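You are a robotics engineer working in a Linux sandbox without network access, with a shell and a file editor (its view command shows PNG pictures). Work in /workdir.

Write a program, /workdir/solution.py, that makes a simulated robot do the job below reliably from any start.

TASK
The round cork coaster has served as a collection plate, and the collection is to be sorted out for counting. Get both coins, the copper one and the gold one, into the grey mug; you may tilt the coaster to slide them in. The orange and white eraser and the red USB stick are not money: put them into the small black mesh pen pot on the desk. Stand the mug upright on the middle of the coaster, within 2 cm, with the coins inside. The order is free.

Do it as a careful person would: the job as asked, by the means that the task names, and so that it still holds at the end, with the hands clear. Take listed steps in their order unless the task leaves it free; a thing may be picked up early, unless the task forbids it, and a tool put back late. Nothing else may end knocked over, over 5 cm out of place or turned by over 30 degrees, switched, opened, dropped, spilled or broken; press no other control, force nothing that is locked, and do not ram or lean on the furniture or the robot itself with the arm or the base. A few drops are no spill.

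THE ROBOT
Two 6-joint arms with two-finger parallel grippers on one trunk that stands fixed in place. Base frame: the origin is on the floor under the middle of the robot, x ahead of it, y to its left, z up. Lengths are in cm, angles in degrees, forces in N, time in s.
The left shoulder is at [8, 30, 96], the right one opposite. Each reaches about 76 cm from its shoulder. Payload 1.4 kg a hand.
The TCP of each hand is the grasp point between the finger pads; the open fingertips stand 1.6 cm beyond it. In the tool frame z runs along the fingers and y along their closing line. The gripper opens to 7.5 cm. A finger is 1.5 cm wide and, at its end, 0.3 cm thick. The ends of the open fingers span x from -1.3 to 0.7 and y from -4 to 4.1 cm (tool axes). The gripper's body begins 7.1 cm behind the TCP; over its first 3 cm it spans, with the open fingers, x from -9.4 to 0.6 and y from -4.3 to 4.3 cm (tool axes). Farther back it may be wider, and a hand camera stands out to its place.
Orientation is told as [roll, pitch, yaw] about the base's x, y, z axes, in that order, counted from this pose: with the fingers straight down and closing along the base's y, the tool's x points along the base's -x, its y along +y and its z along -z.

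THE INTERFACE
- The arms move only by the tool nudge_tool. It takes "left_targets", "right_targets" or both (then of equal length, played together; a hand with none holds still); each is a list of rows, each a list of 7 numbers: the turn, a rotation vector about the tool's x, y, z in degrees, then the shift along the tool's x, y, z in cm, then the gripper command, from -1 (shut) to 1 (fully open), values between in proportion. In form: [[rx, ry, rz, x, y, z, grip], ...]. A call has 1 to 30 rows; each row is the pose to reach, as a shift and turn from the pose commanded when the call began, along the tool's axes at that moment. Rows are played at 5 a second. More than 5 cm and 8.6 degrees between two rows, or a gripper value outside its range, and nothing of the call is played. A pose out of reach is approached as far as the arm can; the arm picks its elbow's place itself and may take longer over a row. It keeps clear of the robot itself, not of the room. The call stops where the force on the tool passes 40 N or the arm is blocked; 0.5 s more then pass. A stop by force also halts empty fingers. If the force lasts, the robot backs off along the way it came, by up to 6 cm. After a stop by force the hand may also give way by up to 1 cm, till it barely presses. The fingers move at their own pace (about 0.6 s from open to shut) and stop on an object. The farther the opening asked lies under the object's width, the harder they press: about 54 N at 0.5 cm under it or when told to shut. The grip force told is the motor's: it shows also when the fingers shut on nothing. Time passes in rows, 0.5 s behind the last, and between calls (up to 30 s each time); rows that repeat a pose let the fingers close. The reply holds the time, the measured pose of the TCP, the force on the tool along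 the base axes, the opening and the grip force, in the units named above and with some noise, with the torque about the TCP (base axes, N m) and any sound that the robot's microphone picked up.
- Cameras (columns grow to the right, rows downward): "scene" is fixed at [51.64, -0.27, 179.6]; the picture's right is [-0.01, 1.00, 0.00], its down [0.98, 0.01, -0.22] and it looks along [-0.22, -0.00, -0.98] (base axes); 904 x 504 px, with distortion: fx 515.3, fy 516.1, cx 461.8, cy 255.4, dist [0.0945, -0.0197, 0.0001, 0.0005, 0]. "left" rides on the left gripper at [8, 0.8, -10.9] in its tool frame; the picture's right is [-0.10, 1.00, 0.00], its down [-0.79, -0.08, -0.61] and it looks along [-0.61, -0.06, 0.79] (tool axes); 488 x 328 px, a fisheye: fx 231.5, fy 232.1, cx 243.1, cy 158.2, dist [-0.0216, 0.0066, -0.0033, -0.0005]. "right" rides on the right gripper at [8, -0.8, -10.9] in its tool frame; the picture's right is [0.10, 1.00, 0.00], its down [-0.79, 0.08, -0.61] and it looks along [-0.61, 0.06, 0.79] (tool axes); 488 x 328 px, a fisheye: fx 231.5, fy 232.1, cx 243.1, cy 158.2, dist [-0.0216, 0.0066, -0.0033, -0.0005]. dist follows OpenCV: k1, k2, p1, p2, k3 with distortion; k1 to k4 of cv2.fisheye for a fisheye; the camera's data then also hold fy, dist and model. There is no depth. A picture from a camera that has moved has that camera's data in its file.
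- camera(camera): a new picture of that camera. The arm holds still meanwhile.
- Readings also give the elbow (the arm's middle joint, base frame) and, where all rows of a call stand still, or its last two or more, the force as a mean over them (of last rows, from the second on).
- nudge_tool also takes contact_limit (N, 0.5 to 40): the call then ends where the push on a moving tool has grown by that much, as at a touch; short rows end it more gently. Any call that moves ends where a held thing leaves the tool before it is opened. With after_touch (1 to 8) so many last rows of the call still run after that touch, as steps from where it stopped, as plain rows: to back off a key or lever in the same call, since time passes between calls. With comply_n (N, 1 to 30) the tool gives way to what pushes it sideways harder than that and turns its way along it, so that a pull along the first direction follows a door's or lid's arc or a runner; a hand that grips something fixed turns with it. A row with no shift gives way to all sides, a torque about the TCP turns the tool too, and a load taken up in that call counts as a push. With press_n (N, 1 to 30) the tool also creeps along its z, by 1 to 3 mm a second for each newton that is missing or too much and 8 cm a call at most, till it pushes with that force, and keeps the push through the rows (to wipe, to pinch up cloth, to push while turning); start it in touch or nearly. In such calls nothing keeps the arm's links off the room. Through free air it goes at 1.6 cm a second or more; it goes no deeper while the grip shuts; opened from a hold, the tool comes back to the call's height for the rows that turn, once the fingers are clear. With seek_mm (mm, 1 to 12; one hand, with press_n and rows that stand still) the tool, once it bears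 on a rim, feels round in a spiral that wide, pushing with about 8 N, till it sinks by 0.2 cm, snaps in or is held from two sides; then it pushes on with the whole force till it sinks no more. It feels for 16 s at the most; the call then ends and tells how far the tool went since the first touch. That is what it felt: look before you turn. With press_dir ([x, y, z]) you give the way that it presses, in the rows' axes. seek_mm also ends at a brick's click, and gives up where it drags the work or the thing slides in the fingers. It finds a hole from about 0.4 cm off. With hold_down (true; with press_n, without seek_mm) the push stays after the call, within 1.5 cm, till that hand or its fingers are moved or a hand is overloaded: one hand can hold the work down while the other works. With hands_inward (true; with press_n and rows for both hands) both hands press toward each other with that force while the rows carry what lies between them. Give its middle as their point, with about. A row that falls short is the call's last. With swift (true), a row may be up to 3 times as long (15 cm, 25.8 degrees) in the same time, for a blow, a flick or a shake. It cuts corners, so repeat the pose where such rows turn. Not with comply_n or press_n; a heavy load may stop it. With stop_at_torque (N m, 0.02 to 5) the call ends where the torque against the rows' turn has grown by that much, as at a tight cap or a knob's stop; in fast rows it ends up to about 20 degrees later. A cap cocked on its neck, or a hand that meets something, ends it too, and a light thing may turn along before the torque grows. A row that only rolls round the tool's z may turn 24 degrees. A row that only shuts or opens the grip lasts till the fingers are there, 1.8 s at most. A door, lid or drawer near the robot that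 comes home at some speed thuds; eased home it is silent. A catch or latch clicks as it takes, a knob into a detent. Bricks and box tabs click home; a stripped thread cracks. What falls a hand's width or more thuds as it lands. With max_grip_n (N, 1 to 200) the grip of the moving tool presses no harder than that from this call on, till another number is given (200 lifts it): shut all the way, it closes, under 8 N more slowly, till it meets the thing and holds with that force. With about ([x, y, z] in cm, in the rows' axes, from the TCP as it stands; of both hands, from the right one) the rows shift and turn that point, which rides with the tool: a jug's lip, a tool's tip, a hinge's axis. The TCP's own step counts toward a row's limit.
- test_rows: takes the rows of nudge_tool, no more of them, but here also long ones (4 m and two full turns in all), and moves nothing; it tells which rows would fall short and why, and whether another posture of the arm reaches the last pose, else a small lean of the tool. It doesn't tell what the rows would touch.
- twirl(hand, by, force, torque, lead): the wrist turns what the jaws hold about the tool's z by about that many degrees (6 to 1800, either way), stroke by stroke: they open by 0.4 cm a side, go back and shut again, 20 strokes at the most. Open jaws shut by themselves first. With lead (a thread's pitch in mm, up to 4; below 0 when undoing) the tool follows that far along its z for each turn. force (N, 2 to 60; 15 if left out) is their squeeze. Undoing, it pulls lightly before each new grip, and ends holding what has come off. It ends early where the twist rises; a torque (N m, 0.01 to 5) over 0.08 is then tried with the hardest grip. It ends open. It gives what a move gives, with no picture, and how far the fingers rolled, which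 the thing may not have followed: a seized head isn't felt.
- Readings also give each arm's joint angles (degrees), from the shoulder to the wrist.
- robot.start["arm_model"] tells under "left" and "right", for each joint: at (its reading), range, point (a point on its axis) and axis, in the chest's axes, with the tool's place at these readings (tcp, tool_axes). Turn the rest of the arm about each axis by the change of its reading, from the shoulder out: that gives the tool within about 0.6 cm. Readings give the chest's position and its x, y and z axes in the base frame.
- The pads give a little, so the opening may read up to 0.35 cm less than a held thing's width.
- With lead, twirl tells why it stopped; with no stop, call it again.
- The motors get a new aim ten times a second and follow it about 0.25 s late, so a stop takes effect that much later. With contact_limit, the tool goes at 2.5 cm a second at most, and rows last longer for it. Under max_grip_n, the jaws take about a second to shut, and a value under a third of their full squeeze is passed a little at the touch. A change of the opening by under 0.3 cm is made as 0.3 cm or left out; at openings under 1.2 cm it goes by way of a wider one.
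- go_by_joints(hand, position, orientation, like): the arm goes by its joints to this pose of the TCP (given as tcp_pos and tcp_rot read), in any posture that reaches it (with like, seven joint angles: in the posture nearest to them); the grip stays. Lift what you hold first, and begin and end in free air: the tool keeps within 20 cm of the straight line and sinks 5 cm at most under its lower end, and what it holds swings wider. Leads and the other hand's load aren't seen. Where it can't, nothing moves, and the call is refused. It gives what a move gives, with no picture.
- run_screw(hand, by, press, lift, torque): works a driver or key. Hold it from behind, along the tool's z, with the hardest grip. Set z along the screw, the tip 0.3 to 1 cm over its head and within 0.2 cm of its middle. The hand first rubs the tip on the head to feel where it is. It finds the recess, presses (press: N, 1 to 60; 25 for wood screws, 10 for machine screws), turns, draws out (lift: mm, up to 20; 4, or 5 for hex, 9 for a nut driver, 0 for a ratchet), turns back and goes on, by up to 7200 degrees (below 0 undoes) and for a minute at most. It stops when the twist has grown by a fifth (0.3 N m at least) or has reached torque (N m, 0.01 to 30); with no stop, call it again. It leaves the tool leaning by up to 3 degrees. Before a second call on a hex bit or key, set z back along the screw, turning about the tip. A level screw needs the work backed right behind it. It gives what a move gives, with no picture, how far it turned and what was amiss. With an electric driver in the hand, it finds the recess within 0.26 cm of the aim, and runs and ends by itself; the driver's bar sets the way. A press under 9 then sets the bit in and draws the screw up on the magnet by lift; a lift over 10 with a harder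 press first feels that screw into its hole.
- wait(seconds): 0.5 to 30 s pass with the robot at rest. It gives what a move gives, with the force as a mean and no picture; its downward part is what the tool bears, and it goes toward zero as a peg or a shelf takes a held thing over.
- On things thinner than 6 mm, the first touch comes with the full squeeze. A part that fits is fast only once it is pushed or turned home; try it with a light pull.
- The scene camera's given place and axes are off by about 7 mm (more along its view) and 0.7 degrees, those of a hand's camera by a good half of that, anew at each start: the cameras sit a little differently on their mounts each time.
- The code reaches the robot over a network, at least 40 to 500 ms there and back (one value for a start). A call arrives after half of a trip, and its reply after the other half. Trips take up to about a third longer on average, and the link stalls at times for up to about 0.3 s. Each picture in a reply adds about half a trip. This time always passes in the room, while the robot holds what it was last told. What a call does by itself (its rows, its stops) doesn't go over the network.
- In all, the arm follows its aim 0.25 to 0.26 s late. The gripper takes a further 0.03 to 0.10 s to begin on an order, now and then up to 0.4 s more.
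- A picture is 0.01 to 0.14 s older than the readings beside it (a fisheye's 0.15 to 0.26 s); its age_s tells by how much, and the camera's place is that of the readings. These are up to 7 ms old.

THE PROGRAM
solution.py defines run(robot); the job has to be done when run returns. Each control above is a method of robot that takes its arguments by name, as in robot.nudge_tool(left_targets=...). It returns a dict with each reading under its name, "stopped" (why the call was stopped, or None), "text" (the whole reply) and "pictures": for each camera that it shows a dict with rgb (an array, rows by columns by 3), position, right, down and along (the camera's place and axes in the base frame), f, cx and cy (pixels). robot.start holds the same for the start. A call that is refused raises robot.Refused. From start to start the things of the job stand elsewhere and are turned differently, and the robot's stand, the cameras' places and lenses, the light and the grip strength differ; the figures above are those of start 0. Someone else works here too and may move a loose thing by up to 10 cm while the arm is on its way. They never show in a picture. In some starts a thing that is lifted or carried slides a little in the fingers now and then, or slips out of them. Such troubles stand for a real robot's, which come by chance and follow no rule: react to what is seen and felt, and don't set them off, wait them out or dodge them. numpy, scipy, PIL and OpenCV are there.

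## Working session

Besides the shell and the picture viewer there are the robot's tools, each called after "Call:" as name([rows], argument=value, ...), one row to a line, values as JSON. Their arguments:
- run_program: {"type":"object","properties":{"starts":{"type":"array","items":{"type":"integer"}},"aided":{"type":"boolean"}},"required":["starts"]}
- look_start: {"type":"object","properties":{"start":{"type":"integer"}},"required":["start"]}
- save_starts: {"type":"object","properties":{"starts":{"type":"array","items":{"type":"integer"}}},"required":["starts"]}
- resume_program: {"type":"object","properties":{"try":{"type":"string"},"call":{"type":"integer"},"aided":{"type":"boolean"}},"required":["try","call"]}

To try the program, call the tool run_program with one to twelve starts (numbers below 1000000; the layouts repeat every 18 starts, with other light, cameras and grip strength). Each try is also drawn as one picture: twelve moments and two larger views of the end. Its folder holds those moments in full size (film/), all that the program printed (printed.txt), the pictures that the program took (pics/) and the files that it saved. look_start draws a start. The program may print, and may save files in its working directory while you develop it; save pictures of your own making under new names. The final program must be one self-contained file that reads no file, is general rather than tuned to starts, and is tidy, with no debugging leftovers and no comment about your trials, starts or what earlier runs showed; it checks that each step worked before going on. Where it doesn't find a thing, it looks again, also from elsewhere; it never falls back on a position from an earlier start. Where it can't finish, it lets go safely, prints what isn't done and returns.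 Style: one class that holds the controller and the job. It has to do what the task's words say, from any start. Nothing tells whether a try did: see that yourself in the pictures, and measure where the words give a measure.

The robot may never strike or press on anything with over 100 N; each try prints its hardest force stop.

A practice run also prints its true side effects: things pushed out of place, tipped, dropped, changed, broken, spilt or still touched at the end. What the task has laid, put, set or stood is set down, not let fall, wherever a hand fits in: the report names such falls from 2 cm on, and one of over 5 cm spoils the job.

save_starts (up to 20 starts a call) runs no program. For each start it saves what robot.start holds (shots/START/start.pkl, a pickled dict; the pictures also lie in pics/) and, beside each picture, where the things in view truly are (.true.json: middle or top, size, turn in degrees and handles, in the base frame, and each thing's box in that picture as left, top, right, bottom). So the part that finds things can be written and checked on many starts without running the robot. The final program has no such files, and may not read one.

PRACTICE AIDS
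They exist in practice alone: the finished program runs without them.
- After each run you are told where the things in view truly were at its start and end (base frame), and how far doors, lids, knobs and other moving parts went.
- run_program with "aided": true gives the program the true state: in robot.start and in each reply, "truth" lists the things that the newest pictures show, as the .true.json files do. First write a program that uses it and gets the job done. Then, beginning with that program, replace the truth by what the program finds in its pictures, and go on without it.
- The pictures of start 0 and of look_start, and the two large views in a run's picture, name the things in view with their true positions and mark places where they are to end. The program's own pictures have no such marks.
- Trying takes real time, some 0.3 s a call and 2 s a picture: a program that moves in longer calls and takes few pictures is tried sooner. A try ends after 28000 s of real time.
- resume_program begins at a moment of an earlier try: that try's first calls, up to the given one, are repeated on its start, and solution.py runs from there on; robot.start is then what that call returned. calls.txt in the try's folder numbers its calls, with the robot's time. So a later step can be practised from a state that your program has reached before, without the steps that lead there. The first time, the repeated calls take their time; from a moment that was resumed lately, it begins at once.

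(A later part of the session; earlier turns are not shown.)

View /workdir/dev/m0.png

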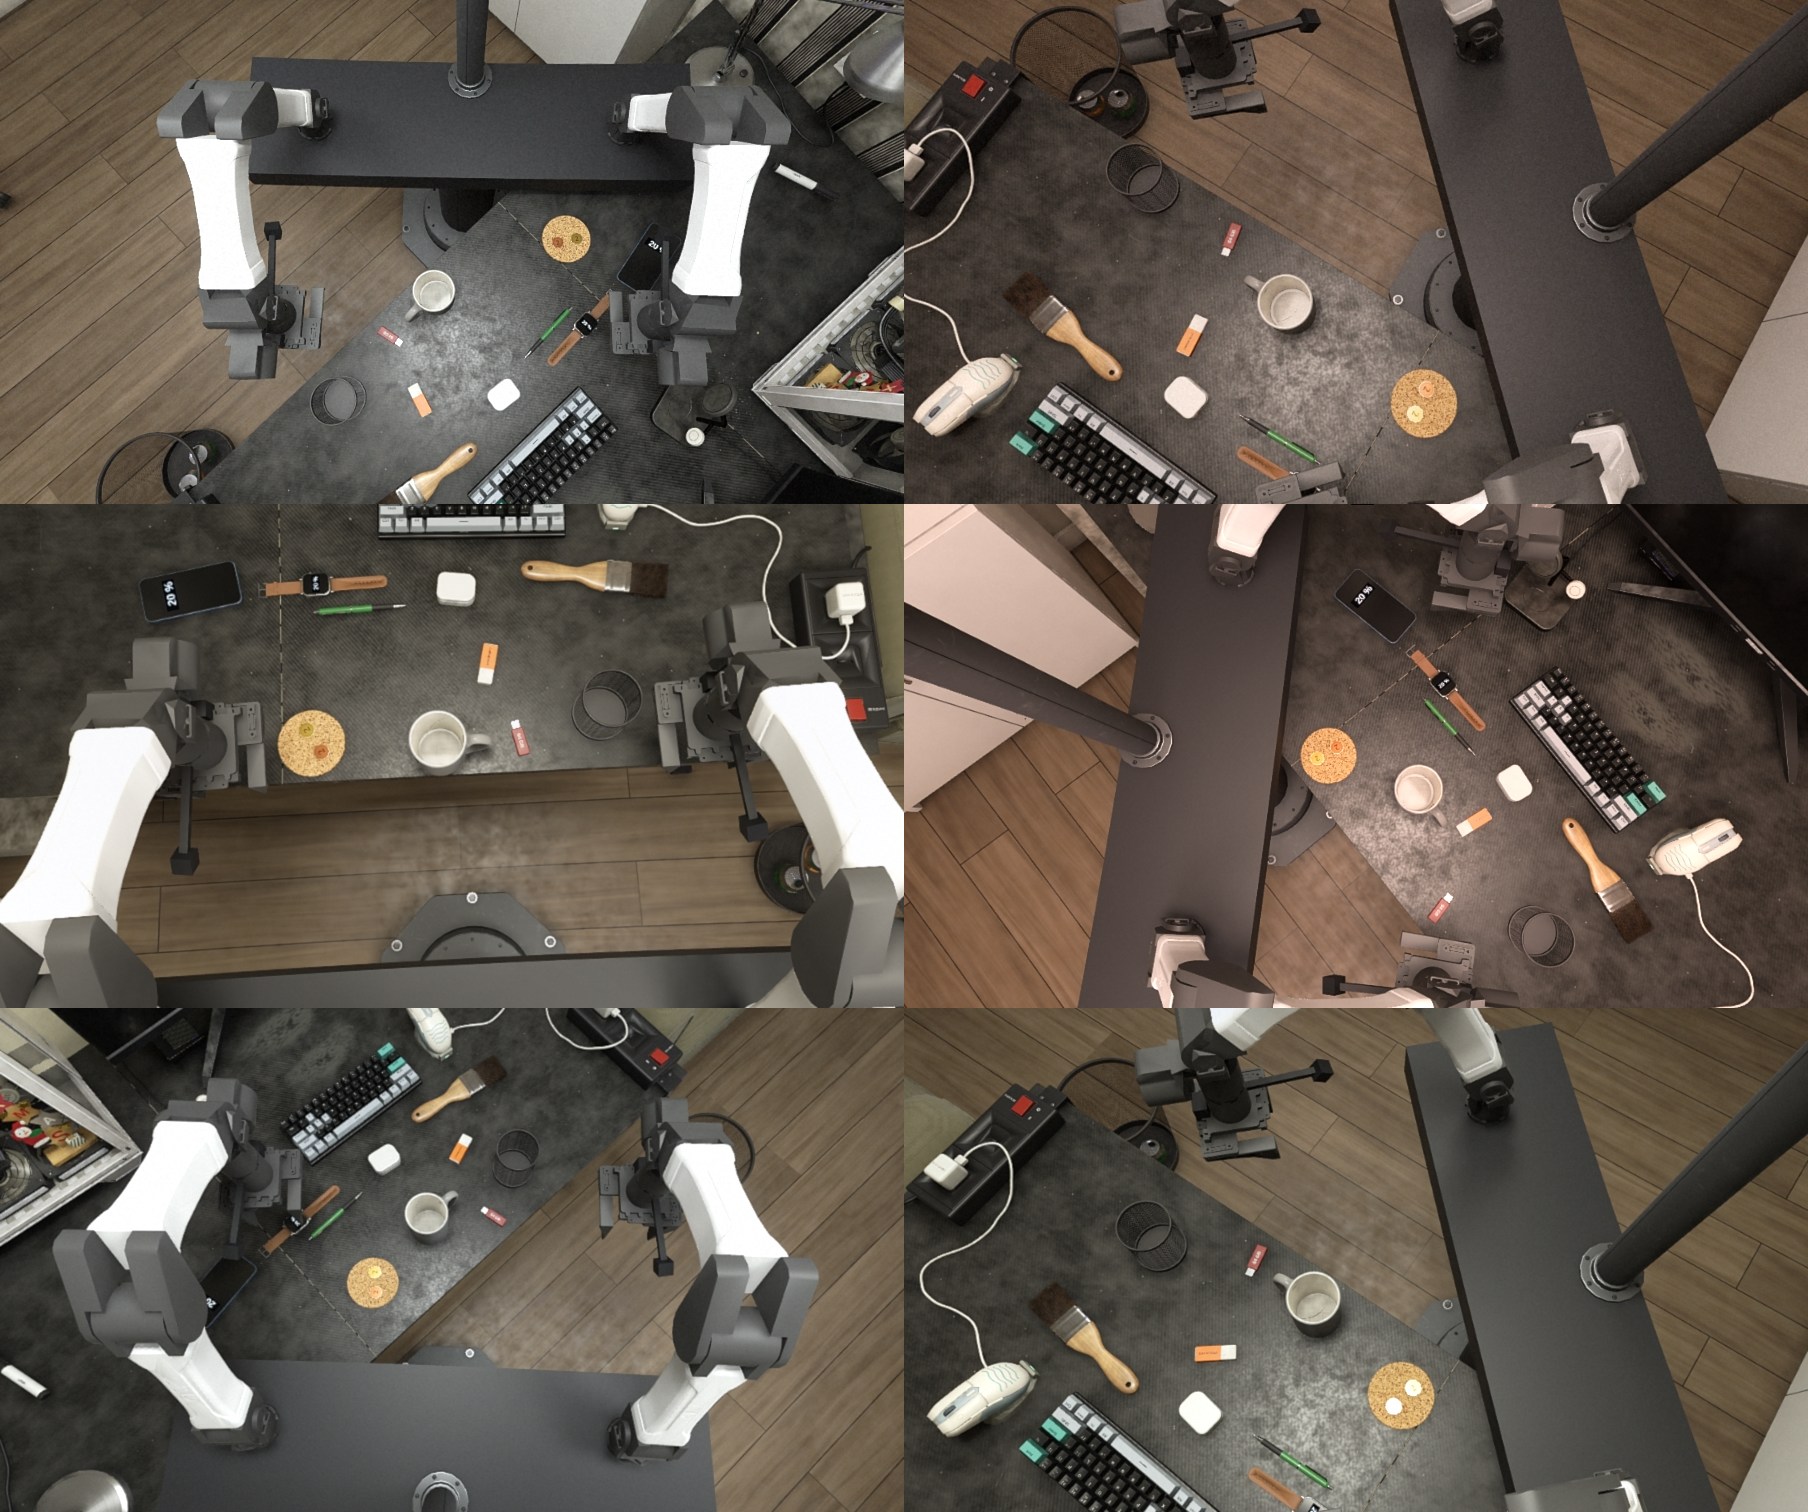

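View /workdir/dev/m1.png

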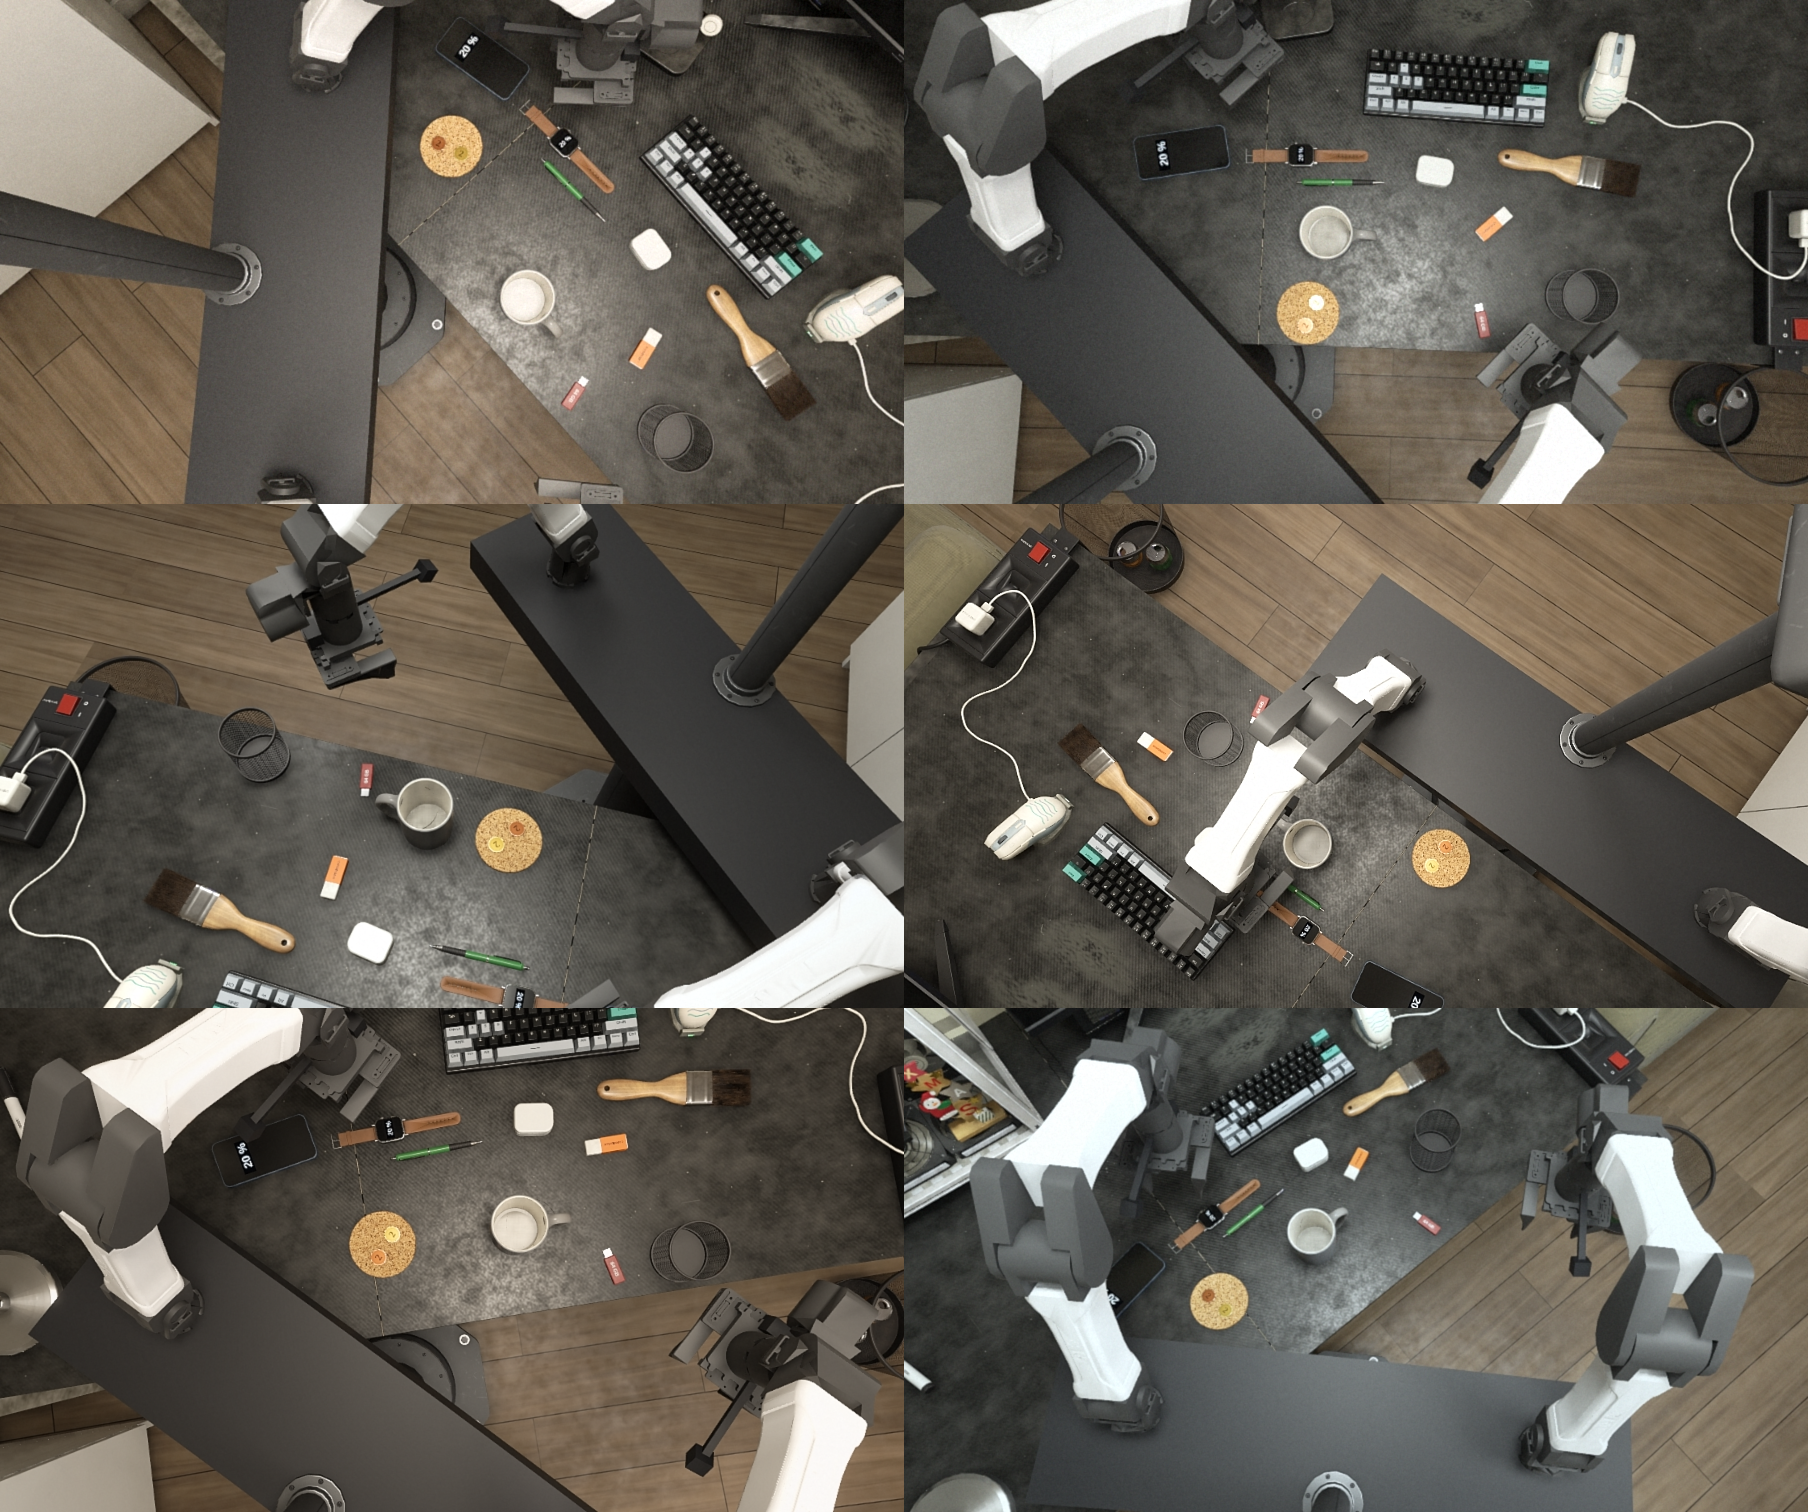

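View /workdir/dev/m2.png

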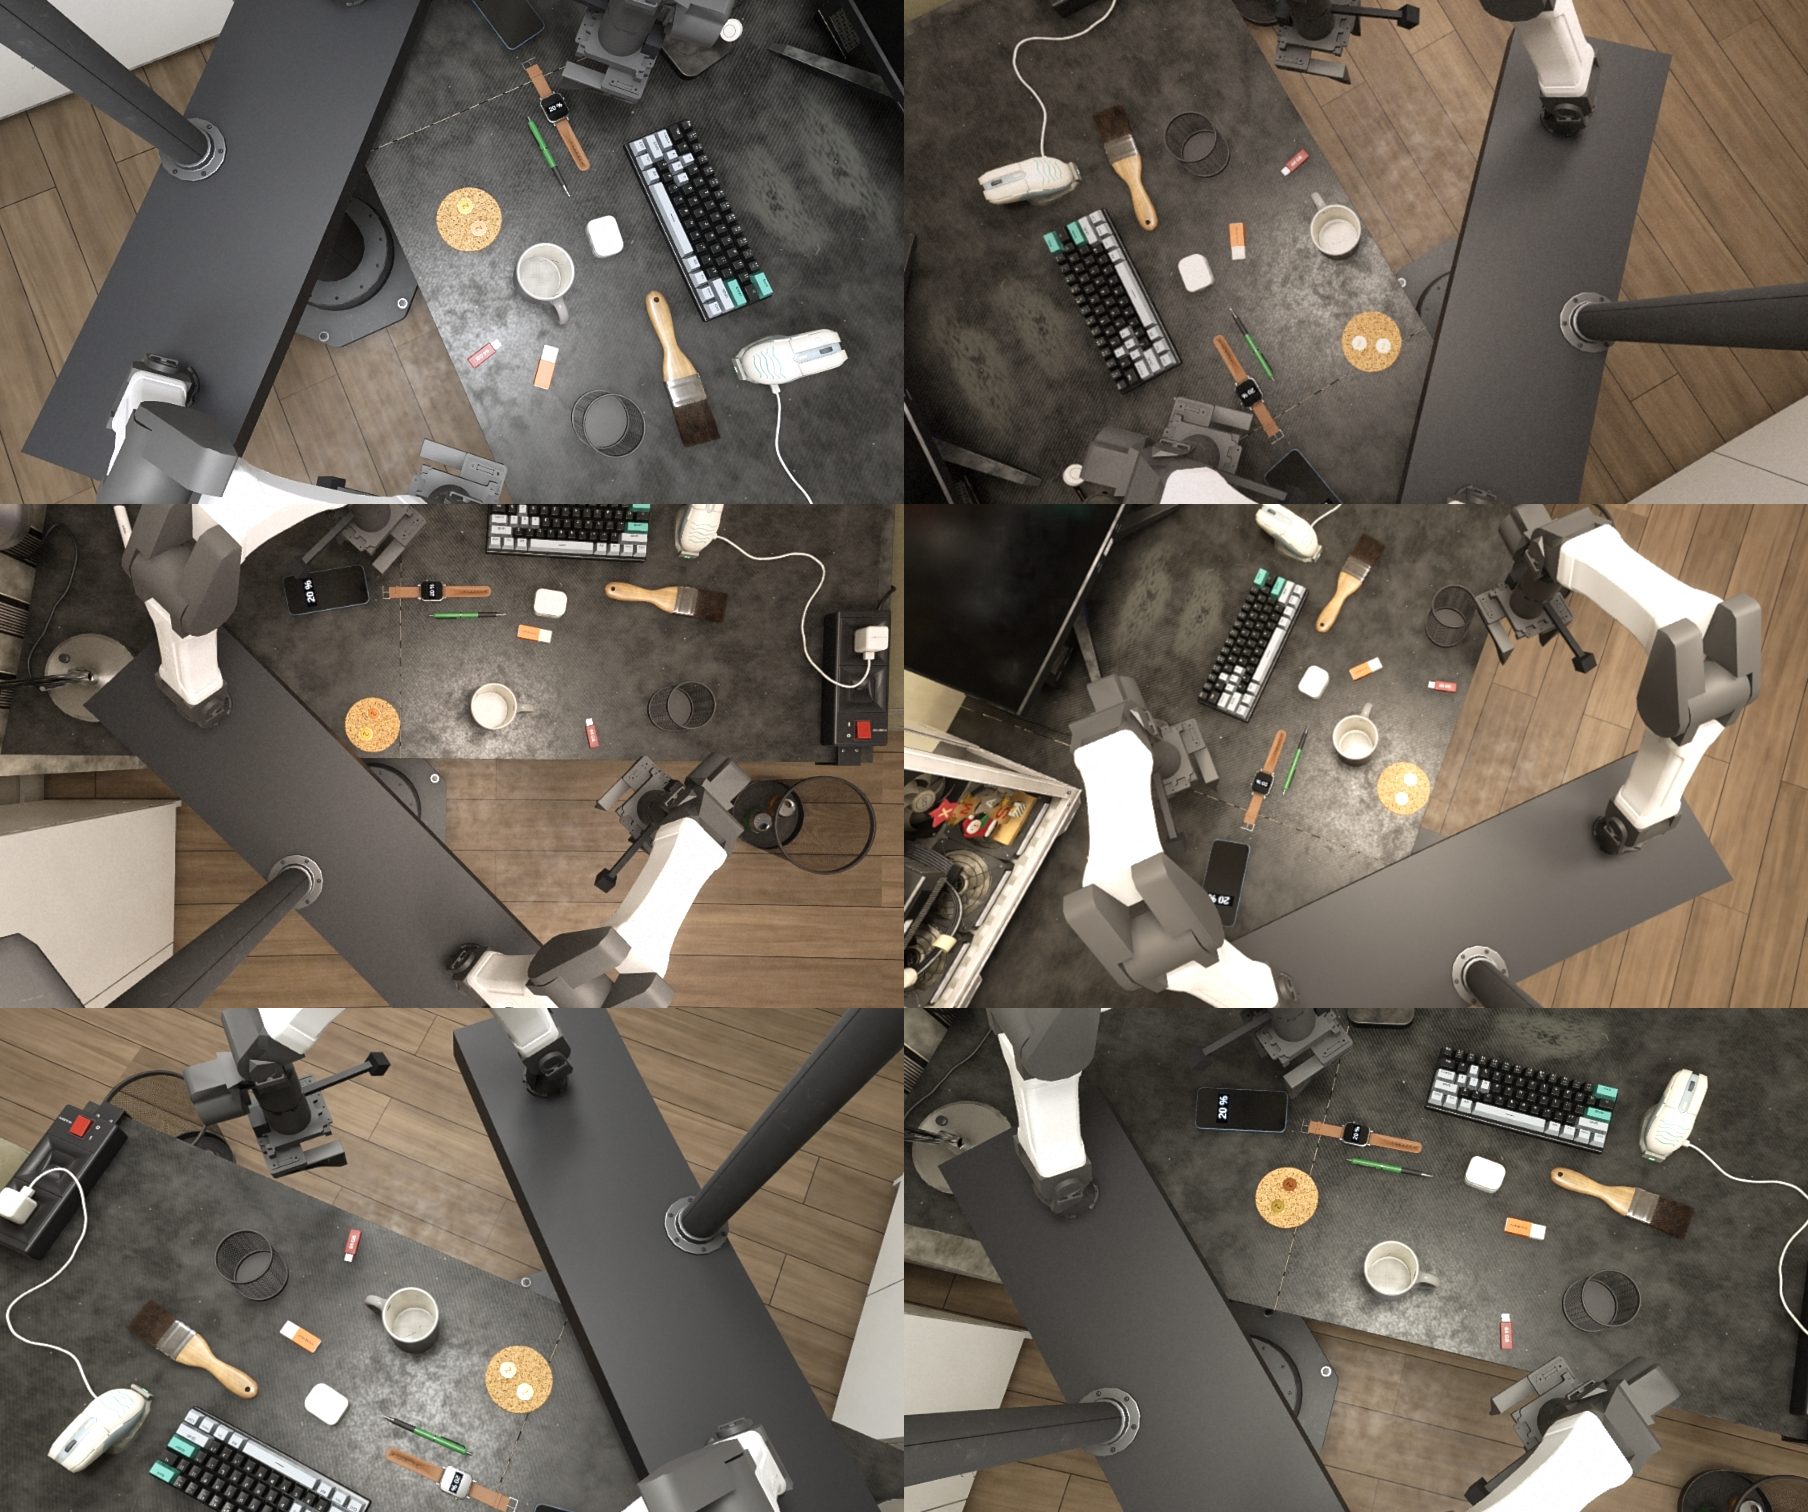

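```bash
cd /workdir; python3 -c "
from PIL import Image
W=Image.new('RGB',(976*2,656*2))
for i,(s,c) in enumerate([(0,'left'),(0,'right'),(9,'left'),(9,'right')]):
    W.paste(Image.open(f'shots/{s}/pics/000_{c}.png').resize((976,656),Image.LANCZOS),((i%2)*976,(i//2)*656))
W.save('dev/h.png')
"; python3 -c "
import pickle
for s in range(18):
    d=pickle.load(open(f'/workdir/shots/{s}/start.pkl','rb'))
    for c in ('left',):
        p=d['pictures'][c]; print(s,c,p['rgb'].shape,p['f'],p['fy'],p['cx'],p['cy'],p['dist'],p['model'], d['left_tcp_rot'],d['right_tcp_rot'])
    p=d['pictures']['scene']; print('   ',p['rgb'].shape,p['f'],p['fy'],p['cx'],p['cy'],p['dist'],p['model'])
"
```

```text
0 left (328, 488, 3) 231.5 232.1 243.1 158.2 [-0.0216  0.0066 -0.0033 -0.0005] fisheye [-0.1, -0.1, -0.6] [-0.3, -0.3, 0.1]
    (504, 904, 3) 515.3 516.1 461.8 255.4 [ 0.0945 -0.0197  0.0001  0.0005  0.    ] radial
1 left (328, 488, 3) 231.5 232.1 243.1 158.2 [-0.0216  0.0066 -0.0033 -0.0005] fisheye [-0.4, -0.2, 0.1] [-0.4, 0.0, 0.4]
    (504, 904, 3) 670.1 671.1 461.8 255.4 [ 0.0945 -0.0197  0.0001  0.0005  0.    ] radial
2 left (328, 488, 3) 231.5 232.1 243.1 158.2 [-0.0216  0.0066 -0.0033 -0.0005] fisheye [0.2, 0.3, -0.2] [-0.4, -0.1, 0.6]
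    (504, 904, 3) 670.1 671.1 461.8 255.4 [ 0.0945 -0.0197  0.0001  0.0005  0.    ] radial
3 left (328, 488, 3) 231.5 232.1 243.1 158.2 [-0.0216  0.0066 -0.0033 -0.0005] fisheye [0.4, -0.1, -0.7] [-0.1, 0.8, -0.1]
    (504, 904, 3) 606.1 607.0 461.8 255.4 [ 0.0945 -0.0197  0.0001  0.0005  0.    ] radial
4 left (328, 488, 3) 231.5 232.1 243.1 158.2 [-0.0216  0.0066 -0.0033 -0.0005] fisheye [0.3, -0.3, 0.1] [-0.4, -0.4, 0.0]
    (504, 904, 3) 501.1 501.8 461.8 255.4 [ 0.0945 -0.0197  0.0001  0.0005  0.    ] radial
5 left (328, 488, 3) 231.5 232.1 243.1 158.2 [-0.0216  0.0066 -0.0033 -0.0005] fisheye [0.4, 0.7, 0.0] [-0.3, -0.2, 0.1]
    (504, 904, 3) 670.1 671.1 461.8 255.4 [ 0.0945 -0.0197  0.0001  0.0005  0.    ] radial
6 left (328, 488, 3) 231.5 232.1 243.1 158.2 [-0.0216  0.0066 -0.0033 -0.0005] fisheye [0.4, -0.3, 0.0] [0.4, -0.1, 0.0]
    (504, 904, 3) 670.1 671.1 461.8 255.4 [ 0.0945 -0.0197  0.0001  0.0005  0.    ] radial
7 left (328, 488, 3) 231.5 232.1 243.1 158.2 [-0.0216  0.0066 -0.0033 -0.0005] fisheye [0.4, -0.2, -0.1] [-0.4, 0.0, 0.0]
    (504, 904, 3) 670.1 671.1 461.8 255.4 [ 0.0945 -0.0197  0.0001  0.0005  0.    ] radial
8 left (328, 488, 3) 231.5 232.1 243.1 158.2 [-0.0216  0.0066 -0.0033 -0.0005] fisheye [0.3, -0.2, 0.1] [-0.3, -0.2, 0.0]
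    (504, 904, 3) 670.1 671.1 461.8 255.4 [ 0.0945 -0.0197  0.0001  0.0005  0.    ] radial
9 left (328, 488, 3) 231.5 232.1 243.1 158.2 [-0.0216  0.0066 -0.0033 -0.0005] fisheye [0.1, -0.1, -0.5] [-0.1, -0.3, 0.1]
    (504, 904, 3) 670.1 671.1 461.8 255.4 [ 0.0945 -0.0197  0.0001  0.0005  0.    ] radial
10 left (328, 488, 3) 231.5 232.1 243.1 158.2 [-0.0216  0.0066 -0.0033 -0.0005] fisheye [0.3, 0.1, -0.4] [-0.3, 0.7, 0.6]
    (504, 904, 3) 670.1 671.1 461.8 255.4 [ 0.0945 -0.0197  0.0001  0.0005  0.    ] radial
11 left (328, 488, 3) 231.5 232.1 243.1 158.2 [-0.0216  0.0066 -0.0033 -0.0005] fisheye [0.4, -0.4, -0.1] [-0.3, 0.0, 0.6]
    (504, 904, 3) 567.8 568.7 461.8 255.4 [ 0.0945 -0.0197  0.0001  0.0005  0.    ] radial
12 left (328, 488, 3) 231.5 232.1 243.1 158.2 [-0.0216  0.0066 -0.0033 -0.0005] fisheye [-0.3, -0.1, -0.2] [-0.4, -0.2, 0.5]
    (504, 904, 3) 658.4 659.4 461.8 255.4 [ 0.0945 -0.0197  0.0001  0.0005  0.    ] radial
13 left (328, 488, 3) 231.5 232.1 243.1 158.2 [-0.0216  0.0066 -0.0033 -0.0005] fisheye [0.4, -0.1, 0.0] [-0.4, -0.5, 0.0]
    (504, 904, 3) 595.2 596.1 461.8 255.4 [ 0.0945 -0.0197  0.0001  0.0005  0.    ] radial
14 left (328, 488, 3) 231.5 232.1 243.1 158.2 [-0.0216  0.0066 -0.0033 -0.0005] fisheye [0.3, -0.3, -0.6] [-0.4, -0.1, 0.7]
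    (504, 904, 3) 585.0 585.9 461.8 255.4 [ 0.0945 -0.0197  0.0001  0.0005  0.    ] radial
15 left (328, 488, 3) 231.5 232.1 243.1 158.2 [-0.0216  0.0066 -0.0033 -0.0005] fisheye [0.4, -0.6, 0.0] [-0.4, -0.3, -0.1]
    (504, 904, 3) 532.5 533.3 461.8 255.4 [ 0.0945 -0.0197  0.0001  0.0005  0.    ] radial
16 left (328, 488, 3) 231.5 232.1 243.1 158.2 [-0.0216  0.0066 -0.0033 -0.0005] fisheye [-0.2, -0.2, -0.1] [-0.5, -0.1, 0.1]
    (504, 904, 3) 670.1 671.1 461.8 255.4 [ 0.0945 -0.0197  0.0001  0.0005  0.    ] radial
17 left (328, 488, 3) 231.5 232.1 243.1 158.2 [-0.0216  0.0066 -0.0033 -0.0005] fisheye [-0.5, 0.3, -0.1] [-0.4, -0.2, 0.5]
    (504, 904, 3) 670.1 671.1 461.8 255.4 [ 0.0945 -0.0197  0.0001  0.0005  0.    ] radial
```

View /workdir/dev/h.png

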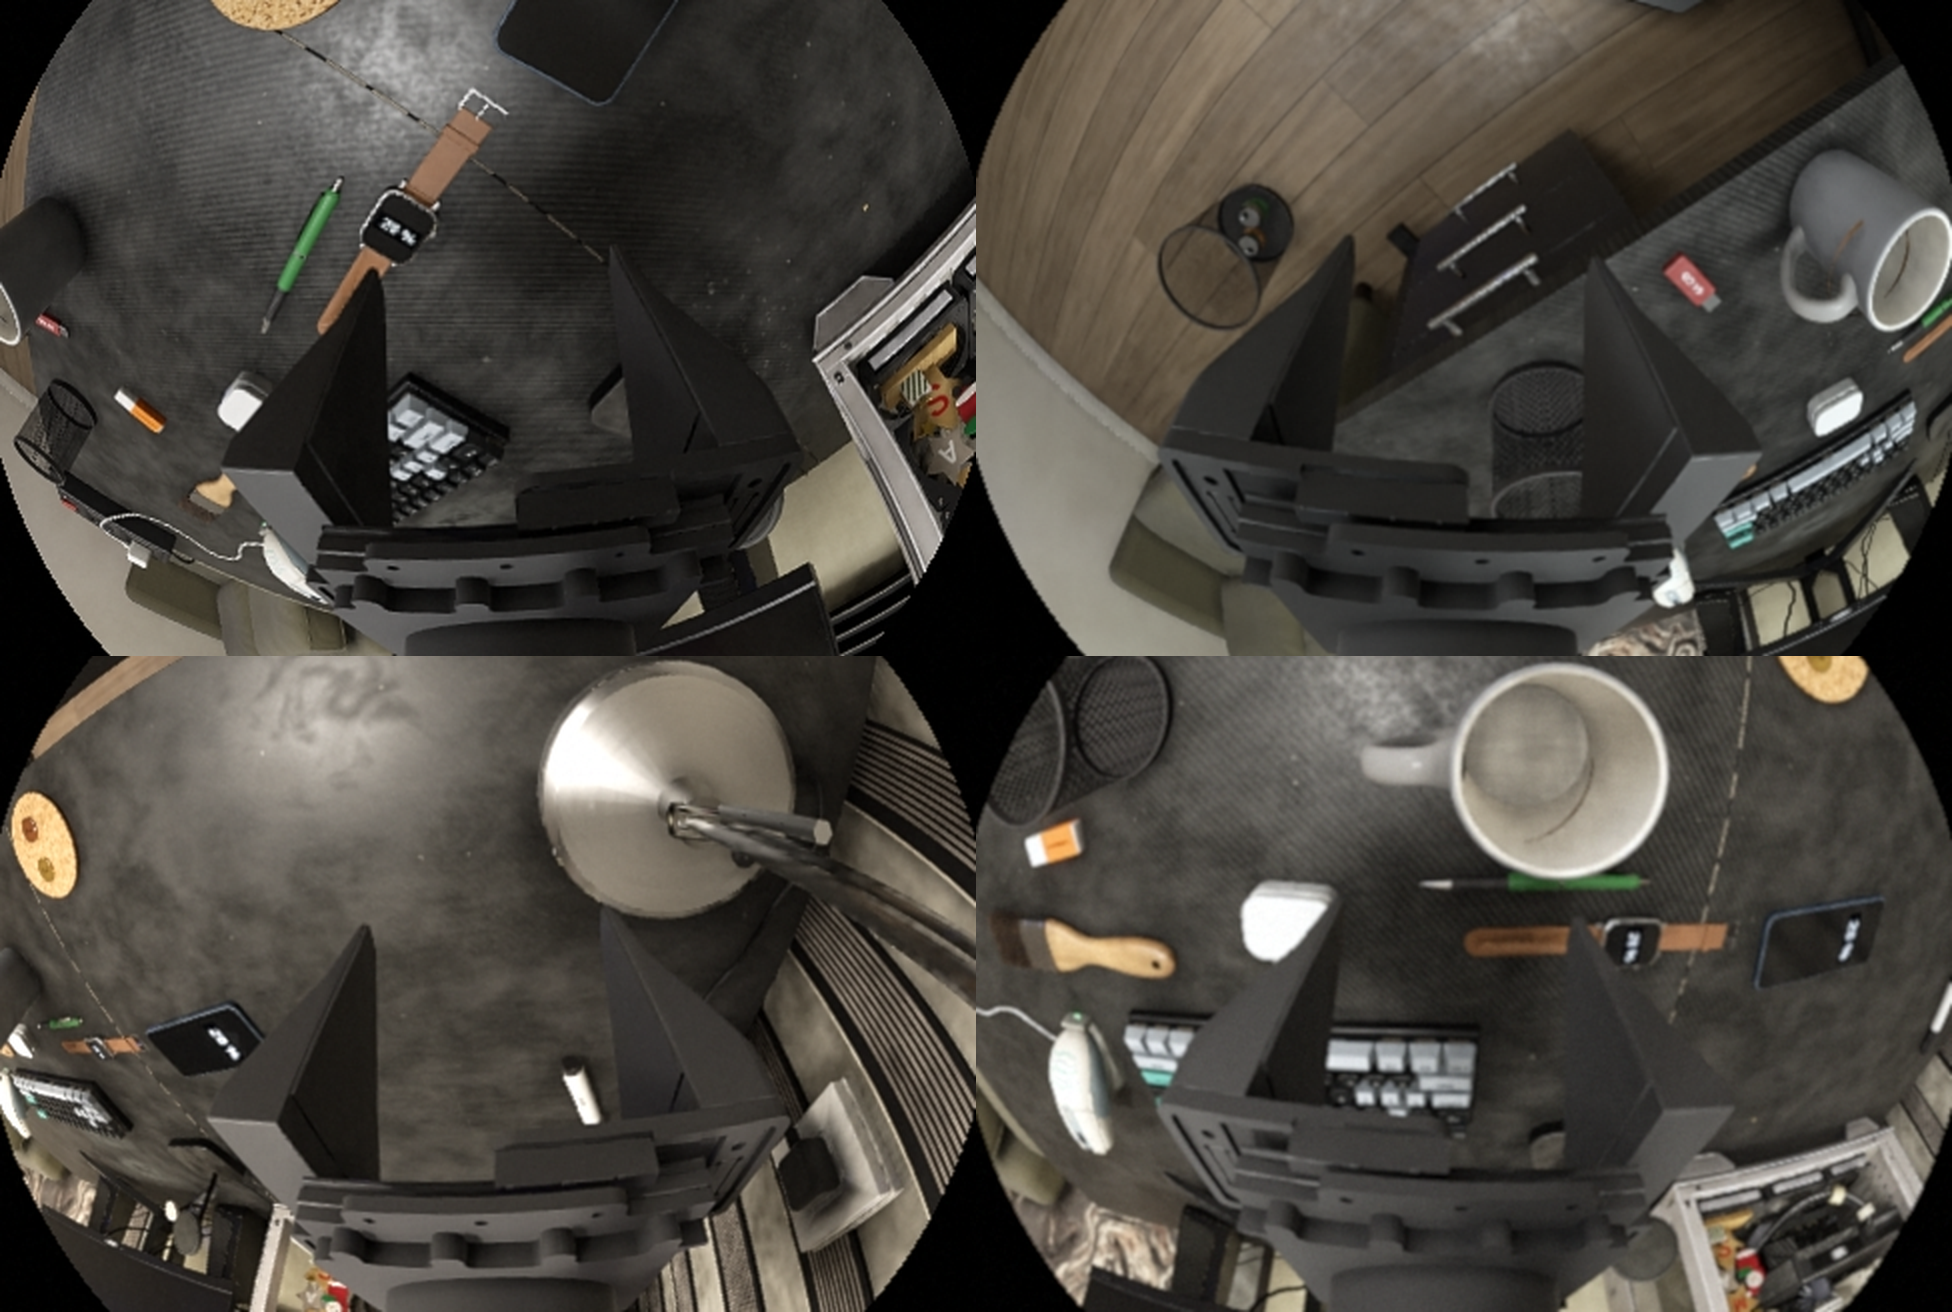

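```bash
cd /workdir; cat > dev/base.py <<'E'
import numpy as np, cv2, pickle, time
from scipy.spatial.transform import Rotation as Rot
from scipy.optimize import least_squares

DOWN = np.diag([-1.0, 1.0, -1.0])
def rpy2R(r): return Rot.from_euler('xyz', r, degrees=True).as_matrix() @ DOWN
def R2rpy(R): return Rot.from_matrix(R @ DOWN).as_euler('xyz', degrees=True)
def rv(v): return cv2.Rodrigues(np.asarray(v, float))[0]
def logR(R): return Rot.from_matrix(R).as_rotvec()

class Arm:
    def __init__(s, start, hand):
        m = start['arm_model'][hand]
        s.idx = [i for i, a in enumerate(m['axis']) if np.linalg.norm(a) > .5]
        C = np.array(start['chest axes']).T; c = np.array(start['chest position'])
        s.at = np.radians(np.array(m['at'])[s.idx]); s.rng = np.radians(np.array(m['range'])[s.idx])
        s.pt = np.array(m['point'])[s.idx] @ C.T + c
        s.ax = np.array(m['axis'])[s.idx] @ C.T; s.ax /= np.linalg.norm(s.ax, axis=1)[:, None]
        s.tcp = C @ np.array(m['tcp']) + c
        u, _, vt = np.linalg.svd(C @ np.array(m['tool_axes']).T); s.R0 = u @ vt
    def fk(s, q):
        R = np.eye(3); t = np.zeros(3); P = []; A = []
        for i in range(6):
            P.append(R @ s.pt[i] + t); A.append(R @ s.ax[i])
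            Ri = rv(s.ax[i] * (q[i] - s.at[i]))
            t = t + R @ (s.pt[i] - Ri @ s.pt[i]); R = R @ Ri
        return R @ s.tcp + t, R @ s.R0, np.array(P), np.array(A)
    def ik(s, p, R, q0=None, it=40):
        q = (s.at if q0 is None else q0).copy()
        for _ in range(it):
            pp, RR, P, A = s.fk(q)
            e = np.r_[p - pp, 20 * cv2.Rodrigues(R @ RR.T)[0].ravel()]
            if np.abs(e).max() < 1e-2: break
            J = np.vstack([np.cross(A, pp - P).T, 20 * A.T])
            d = np.linalg.solve(J.T @ J + 1.0 * np.eye(6), J.T @ e)
            d *= min(1, .4 / np.abs(d).max())
            q = np.clip(q + d, s.rng[:, 0], s.rng[:, 1])
        return q, np.abs(e).max()

def project(pic, X):
    X = np.asarray(X, float)
    d = X - pic['position']
    x, y, z = d @ pic['right'], d @ pic['down'], d @ pic['along']
    k = pic['dist']
    if pic['model'] == 'fisheye':
        r = np.hypot(x, y) + 1e-9; th = np.arctan2(r, z); t2 = th * th
        s = th * (1 + t2 * (k[0] + t2 * (k[1] + t2 * (k[2] + t2 * k[3])))) / r
        u, v = x * s, y * s
    else:
        a, b = x / z, y / z; r2 = a * a + b * b
        s = 1 + r2 * (k[0] + r2 * (k[1] + r2 * k[4]))
        u = a * s + 2 * k[2] * a * b + k[3] * (r2 + 2 * a * a)
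        v = b * s + k[2] * (r2 + 2 * b * b) + 2 * k[3] * a * b
    return np.stack([pic['cx'] + pic['f'] * u, pic['cy'] + pic['fy'] * v], -1)

def toolR(yaw, pitch=0, roll=0):
    """pitch>0: fingers lean outward along heading yaw"""
    return Rot.from_euler('xyz', [roll, -pitch, yaw], degrees=True).as_matrix() @ DOWN

class Ctl:
    def __init__(s, robot):
        s.r = robot; s.last = robot.start
        s.cmd = {h: s.meas(h) for h in ('left', 'right')}
        s.grip = {'left': 1.0, 'right': 1.0}
        s.log = []
    def meas(s, h): return np.array(s.last[h + '_tcp_pos'], float), rpy2R(s.last[h + '_tcp_rot'])
    def rows(s, h, p, R, grip, step=4.0, ang=7.0, hold=0):
        p0, R0 = s.cmd[h]
        w = np.degrees(logR(R0.T @ R)); d = R0.T @ (np.asarray(p) - p0)
        n = int(max(1, np.ceil(np.linalg.norm(d) / step), np.ceil(np.linalg.norm(w) / ang)))
        return [list(np.r_[w * min(i, n) / n, d * min(i, n) / n, grip]) for i in range(1, n + 1 + hold)]
    def move(s, h, p=None, R=None, grip=None, step=4.0, ang=7.0, hold=0, tag='', **kw):
        p = s.cmd[h][0] if p is None else np.array(p, float); R = s.cmd[h][1] if R is None else R
        if grip is not None: s.grip[h] = grip
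        rows = s.rows(h, p, R, s.grip[h], step, ang, hold)
        s.last = s.r.nudge_tool(**{h + '_targets': [[float(x) for x in r] for r in rows]}, **kw)
        s.cmd[h] = (p, R)
        mp, mR = s.meas(h)
        print(tag, h, 't', s.last['clock'], 'cmd', p.round(2), 'err', (mp - p).round(2), np.degrees(logR(mR @ R.T)).round(1), 'F', s.last[h + '_wrist_force'], 'open', s.last[h + '_opening'], s.last[h + '_gripper_force'], 'stop', s.last['stopped'], list(s.last.get('pictures', {})))
        s.log.append((tag, h, p, R, s.last))
        return s.last
    def cam(s, c, tag=''):
        r = s.r.camera(camera=c); s.log.append((tag, c, None, None, r)); return r['pictures'][c]
    def save(s, name='log.pkl'):
        pickle.dump((s.r.start, s.log), open(name, 'wb'))
E
cat > dev/p1.py <<'E'
def run(robot):
    c = Ctl(robot)
    print(robot.start.keys())
    r = c.move('left', [40, 30, 98], toolR(0), tag='up')
    print(r['text']); print(r.keys())
    r = robot.camera(camera='left'); print(r['text']); print(r.keys())
    r = robot.test_rows(left_targets=[[0,0,0,-10,0,0,1],[0,0,0,-20,0,0,1],[0,0,0,-30,0,0,1]]); print(r['text']); print(r.keys())
    r = robot.wait(seconds=0.5); print(r['text'])
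    c.move('right', [40, -30, 98], toolR(0), tag='up')
    # show the left gripper to the scene camera and to the right hand's camera
    c.move('left', [52, 8, 112], toolR(-25, 80), tag='show')
    c.cam('scene', 'show')
    c.move('left', grip=-1, hold=3, tag='shut')
    c.cam('scene', 'show'); c.cam('left', 'shut')
    c.move('left', R=toolR(-25, 80) @ rv([0, 0, np.pi / 2]), tag='side')
    c.cam('scene', 'side')
    c.move('left', [42, 6, 98], toolR(0, 0), grip=-0.4, tag='vert')
    c.move('right', [38, -14, 106], toolR(75, 45), tag='look')
    c.cam('right', 'look')
    c.move('left', [42, 6, 98], toolR(-90, 0), tag='vert')
    c.cam('right', 'look')
    c.move('left', [42, 6, 98], toolR(-90, 0), grip=1, hold=3, tag='vert')
    c.cam('right', 'look')
    c.save()
E
cat dev/base.py dev/p1.py > solution.py
```

```text
(no output)
```

Call:
run_program(starts=[0], aided=true)

```text
start 0: the program ran to its end; ended at 27 s after 19 calls; force stops 0; side effects: none; picture: runs/002_start0/film.png
truly, at the start (base frame, cm): coin middle [26.4, 18.8, 75.7], turned 102.0 degrees; mug middle [39.4, -7.4, 79.7], turned -45.0 degrees; coin middle [25.5, 22.7, 75.7], turned 102.0 degrees; eraser middle [58.2, -8.7, 75.6], turned -150.0 degrees; pen pot middle [58.1, -23.3, 79.9], turned -119.0 degrees; red usb stick middle [45.9, -15.6, 75.4], turned 143.0 degrees; coaster top [25.5, 20.6, 75.6], turned 102.0 degrees; buckle watch strap middle [39.2, 27.7, 75.2], turned to 0.9 degrees (shut -20.0, open 75.0); smart watch middle [43.1, 24.0, 75.5], turned 47.0 degrees; blue phone middle [29.5, 37.3, 75.4], turned 56.0 degrees; long watch strap middle [47.9, 19.6, 75.2], turned to 0.8 degrees (shut -20.0, open 75.0); pen middle [44.8, 16.5, 75.5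], turned -43.0 degrees; phone charging disc middle [56.0, 42.6, 88.1], turned to -0.0 degrees (shut 0.0, open 73.0); coaster middle [25.5, 20.6, 75.3], turned 102.0 degrees; control key middle [57.0, 22.0, 77.6], slid to -0.0 (shut 0.0, open 0.4); shift key middle [59.1, 22.6, 77.6], slid to -0.0 (shut 0.0, open 0.4)
truly, at the end (base frame, cm): coin middle [26.4, 18.8, 75.7], turned 102.0 degrees; mug middle [39.4, -7.4, 79.7], turned -45.0 degrees; coin middle [25.5, 22.7, 75.7], turned 102.0 degrees; eraser middle [58.2, -8.7, 75.6], turned -150.0 degrees; pen pot middle [58.1, -23.3, 79.9], turned -119.0 degrees; red usb stick middle [45.9, -15.6, 75.4], turned 143.0 degrees; coaster top [25.5, 20.6, 75.6], turned 102.0 degrees; earbud case lid middle [56.9, 7.5, 77.1], turned to -0.0 degrees (shut 0.0, open 105.0); pen middle [44.8, 16.5, 75.5], turned -43.0 degrees; earbud case middle [56.9, 7.4, 75.8], turned -53.0 degrees; long watch strap middle [47.9, 19.6, 75.2], turned to 0.8 degrees (shut -20.0, open 75.0); system key middle [58.6, 20.2, 77.6], slid to -0.0 (shut 0.0, open 0.4); alt key middle [60.2, 18.5, 77.6], slid to -0.0 (shut 0.0, open 0.4); control key middle [57.0, 22.0, 77.6], slid to -0.0 (shut 0.0, open 0.4); smart watch middle [43.1, 24.0, 75.5], turned 47.0 degrees; letter z key middle [61.2, 20.3, 77.6], slid to -0.0 (shut 0.0, open 0.4)
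truly, parts that move: buckle watch strap turns from -20 (shut) to 75 (open) degrees: 0.9 at the start, 0.9 to 0.9 on the way, 0.9 at the end; long watch strap turns from -20 (shut) to 75 (open) degrees: 0.8 at the start, 0.8 to 0.8 on the way, 0.8 at the end; phone charging disc turns from 0 (shut) to 73 (open) degrees: -0 at the start, -0 to -0 on the way, -0 at the end; control key slides from 0 (shut) to 4 (open) mm: -0 at the start, -0 to -0 on the way, -0 at the end; shift key slides from 0 (shut) to 4 (open) mm: -0 at the start, -0 to -0 on the way, -0 at the end; earbud case lid turns from 0 (shut) to 105 (open) degrees: -0 at the start, -0 to -0 on the way, -0 at the end; alt key slides from 0 (shut) to 4 (open) mm: -0 at the start, -0 to -0 on the way, -0 at the end; system key slides from 0 (shut) to 4 (open) mm: -0 at the start, -0 to -0 on the way, -0 at the end
1.0]]
dict_keys(['stopped', 'text', 'clock', 'left_tcp_pos', 'left_tcp_rot', 'left_wrist_force', 'left_ft_torque', 'left_opening', 'left_gripper_force', 'left_joint angles', 'left_elbow', 'right_tcp_pos', 'right_tcp_rot', 'right_wrist_force', 'right_ft_torque', 'right_opening', 'right_gripper_force', 'right_joint angles', 'right_elbow', "left joints allow a turn about the tool's z of", 'chest position', 'chest axes', 'truth', 'pictures'])
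taken
dict_keys(['stopped', 'text', 'taken', 'truth', 'pictures'])
left hand would fall short: row 1, 2, 3 (row 1: joint 4 at its end (1 is at the shoulder); short by 5.2 cm and 0.0 degrees; no clear posture reaches the last pose from here)
dict_keys(['stopped', 'text', 'left hand would fall short', 'truth', 'pictures'])
clock: 2.7
left_tcp_pos: [39.62, 30.01, 97.45]
left_tcp_rot: [-0.1, 1.0, -0.3]
left_wrist_force: [0.3, -0.1, -2.8]
left_mean force: [-0.17, -0.4, -1.86]
left_ft_torque: [0.01, -0.04, -0.03]
left_opening: 7.5
left_gripper_force: 0.0
left_joint angles: [0.0, 25.3, 0.0, 75.0, 80.7, 89.9, -0.3]
left_elbow: [19.31, 29.99, 119.9]
right_tcp_pos: [39.82, -30.24, 88.46]
right_tcp_rot: [-0.3, -0.3, 0.0]
right_wrist_force: [0.5, -0.3, 1.4]
right_mean force: [-0.08, 0.09, 0.2]
right_ft_torque: [-0.02, 0.02, -0.01]
right_opening: 7.5
right_gripper_force: 0.1
right_joint angles: [-0.3, 26.7, 0.0, 93.2, 59.7, 90.3, -0.3]
right_elbow: [19.9, -30.1, 119.57]
chest position: [-0.01, 0.01, 96.01]
chest axes: [[1.0, 0.0, 0.0], [0.0, 1.0, 0.0], [0.0, 0.0, 1.0]]
up right t 4.0 cmd [ 40. -30.  98.] err [-0.17 -0.12 -0.46] [ 0.1  0.6 -0. ] F [-2.3, -0.4, -3.2] open 7.5 0.1 stop None []
show left t 7.2 cmd [ 52.   8. 112.] err [-0.1   0.2   0.88] [-0.3 -0.4  0.1] F [1.9, -0.7, 2.4] open 7.5 0.0 stop None []
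shut left t 9.3 cmd [ 52.   8. 112.] err [-0.09  0.09  0.79] [-0.2 -0.6  0.1] F [-1.3, 0.5, 1.0] open 0.0 40.6 stop None []
side left t 13.0 cmd [ 52.   8. 112.] err [-0.04  0.16  0.5 ] [-0.3 -0.4  0.1] F [0.2, 0.3, 1.9] open 0.0 41.2 stop None []
vert left t 16.9 cmd [42.  6. 98.] err [2.55 0.46 3.81] [ 12.8 -21.1 -24.7] F [3.6, -3.5, 2.8] open 2.2 0.0 stop None []
look right t 20.1 cmd [ 38. -14. 106.] err [ 0.28 -0.22 -0.25] [-0.4  1.1 -0.6] F [2.1, -0.7, 0.8] open 7.5 0.0 stop None []
vert left t 23.6 cmd [42.  6. 98.] err [2.6  0.54 3.06] [ 13.  -19.8 -23.9] F [2.1, -1.7, 0.7] open 2.2 0.0 stop None []
vert left t 26.3 cmd [42.  6. 98.] err [2.64 0.64 3.04] [ 13.  -19.8 -23.8] F [-1.7, 1.3, -0.9] open 7.5 0.0 stop None []
```

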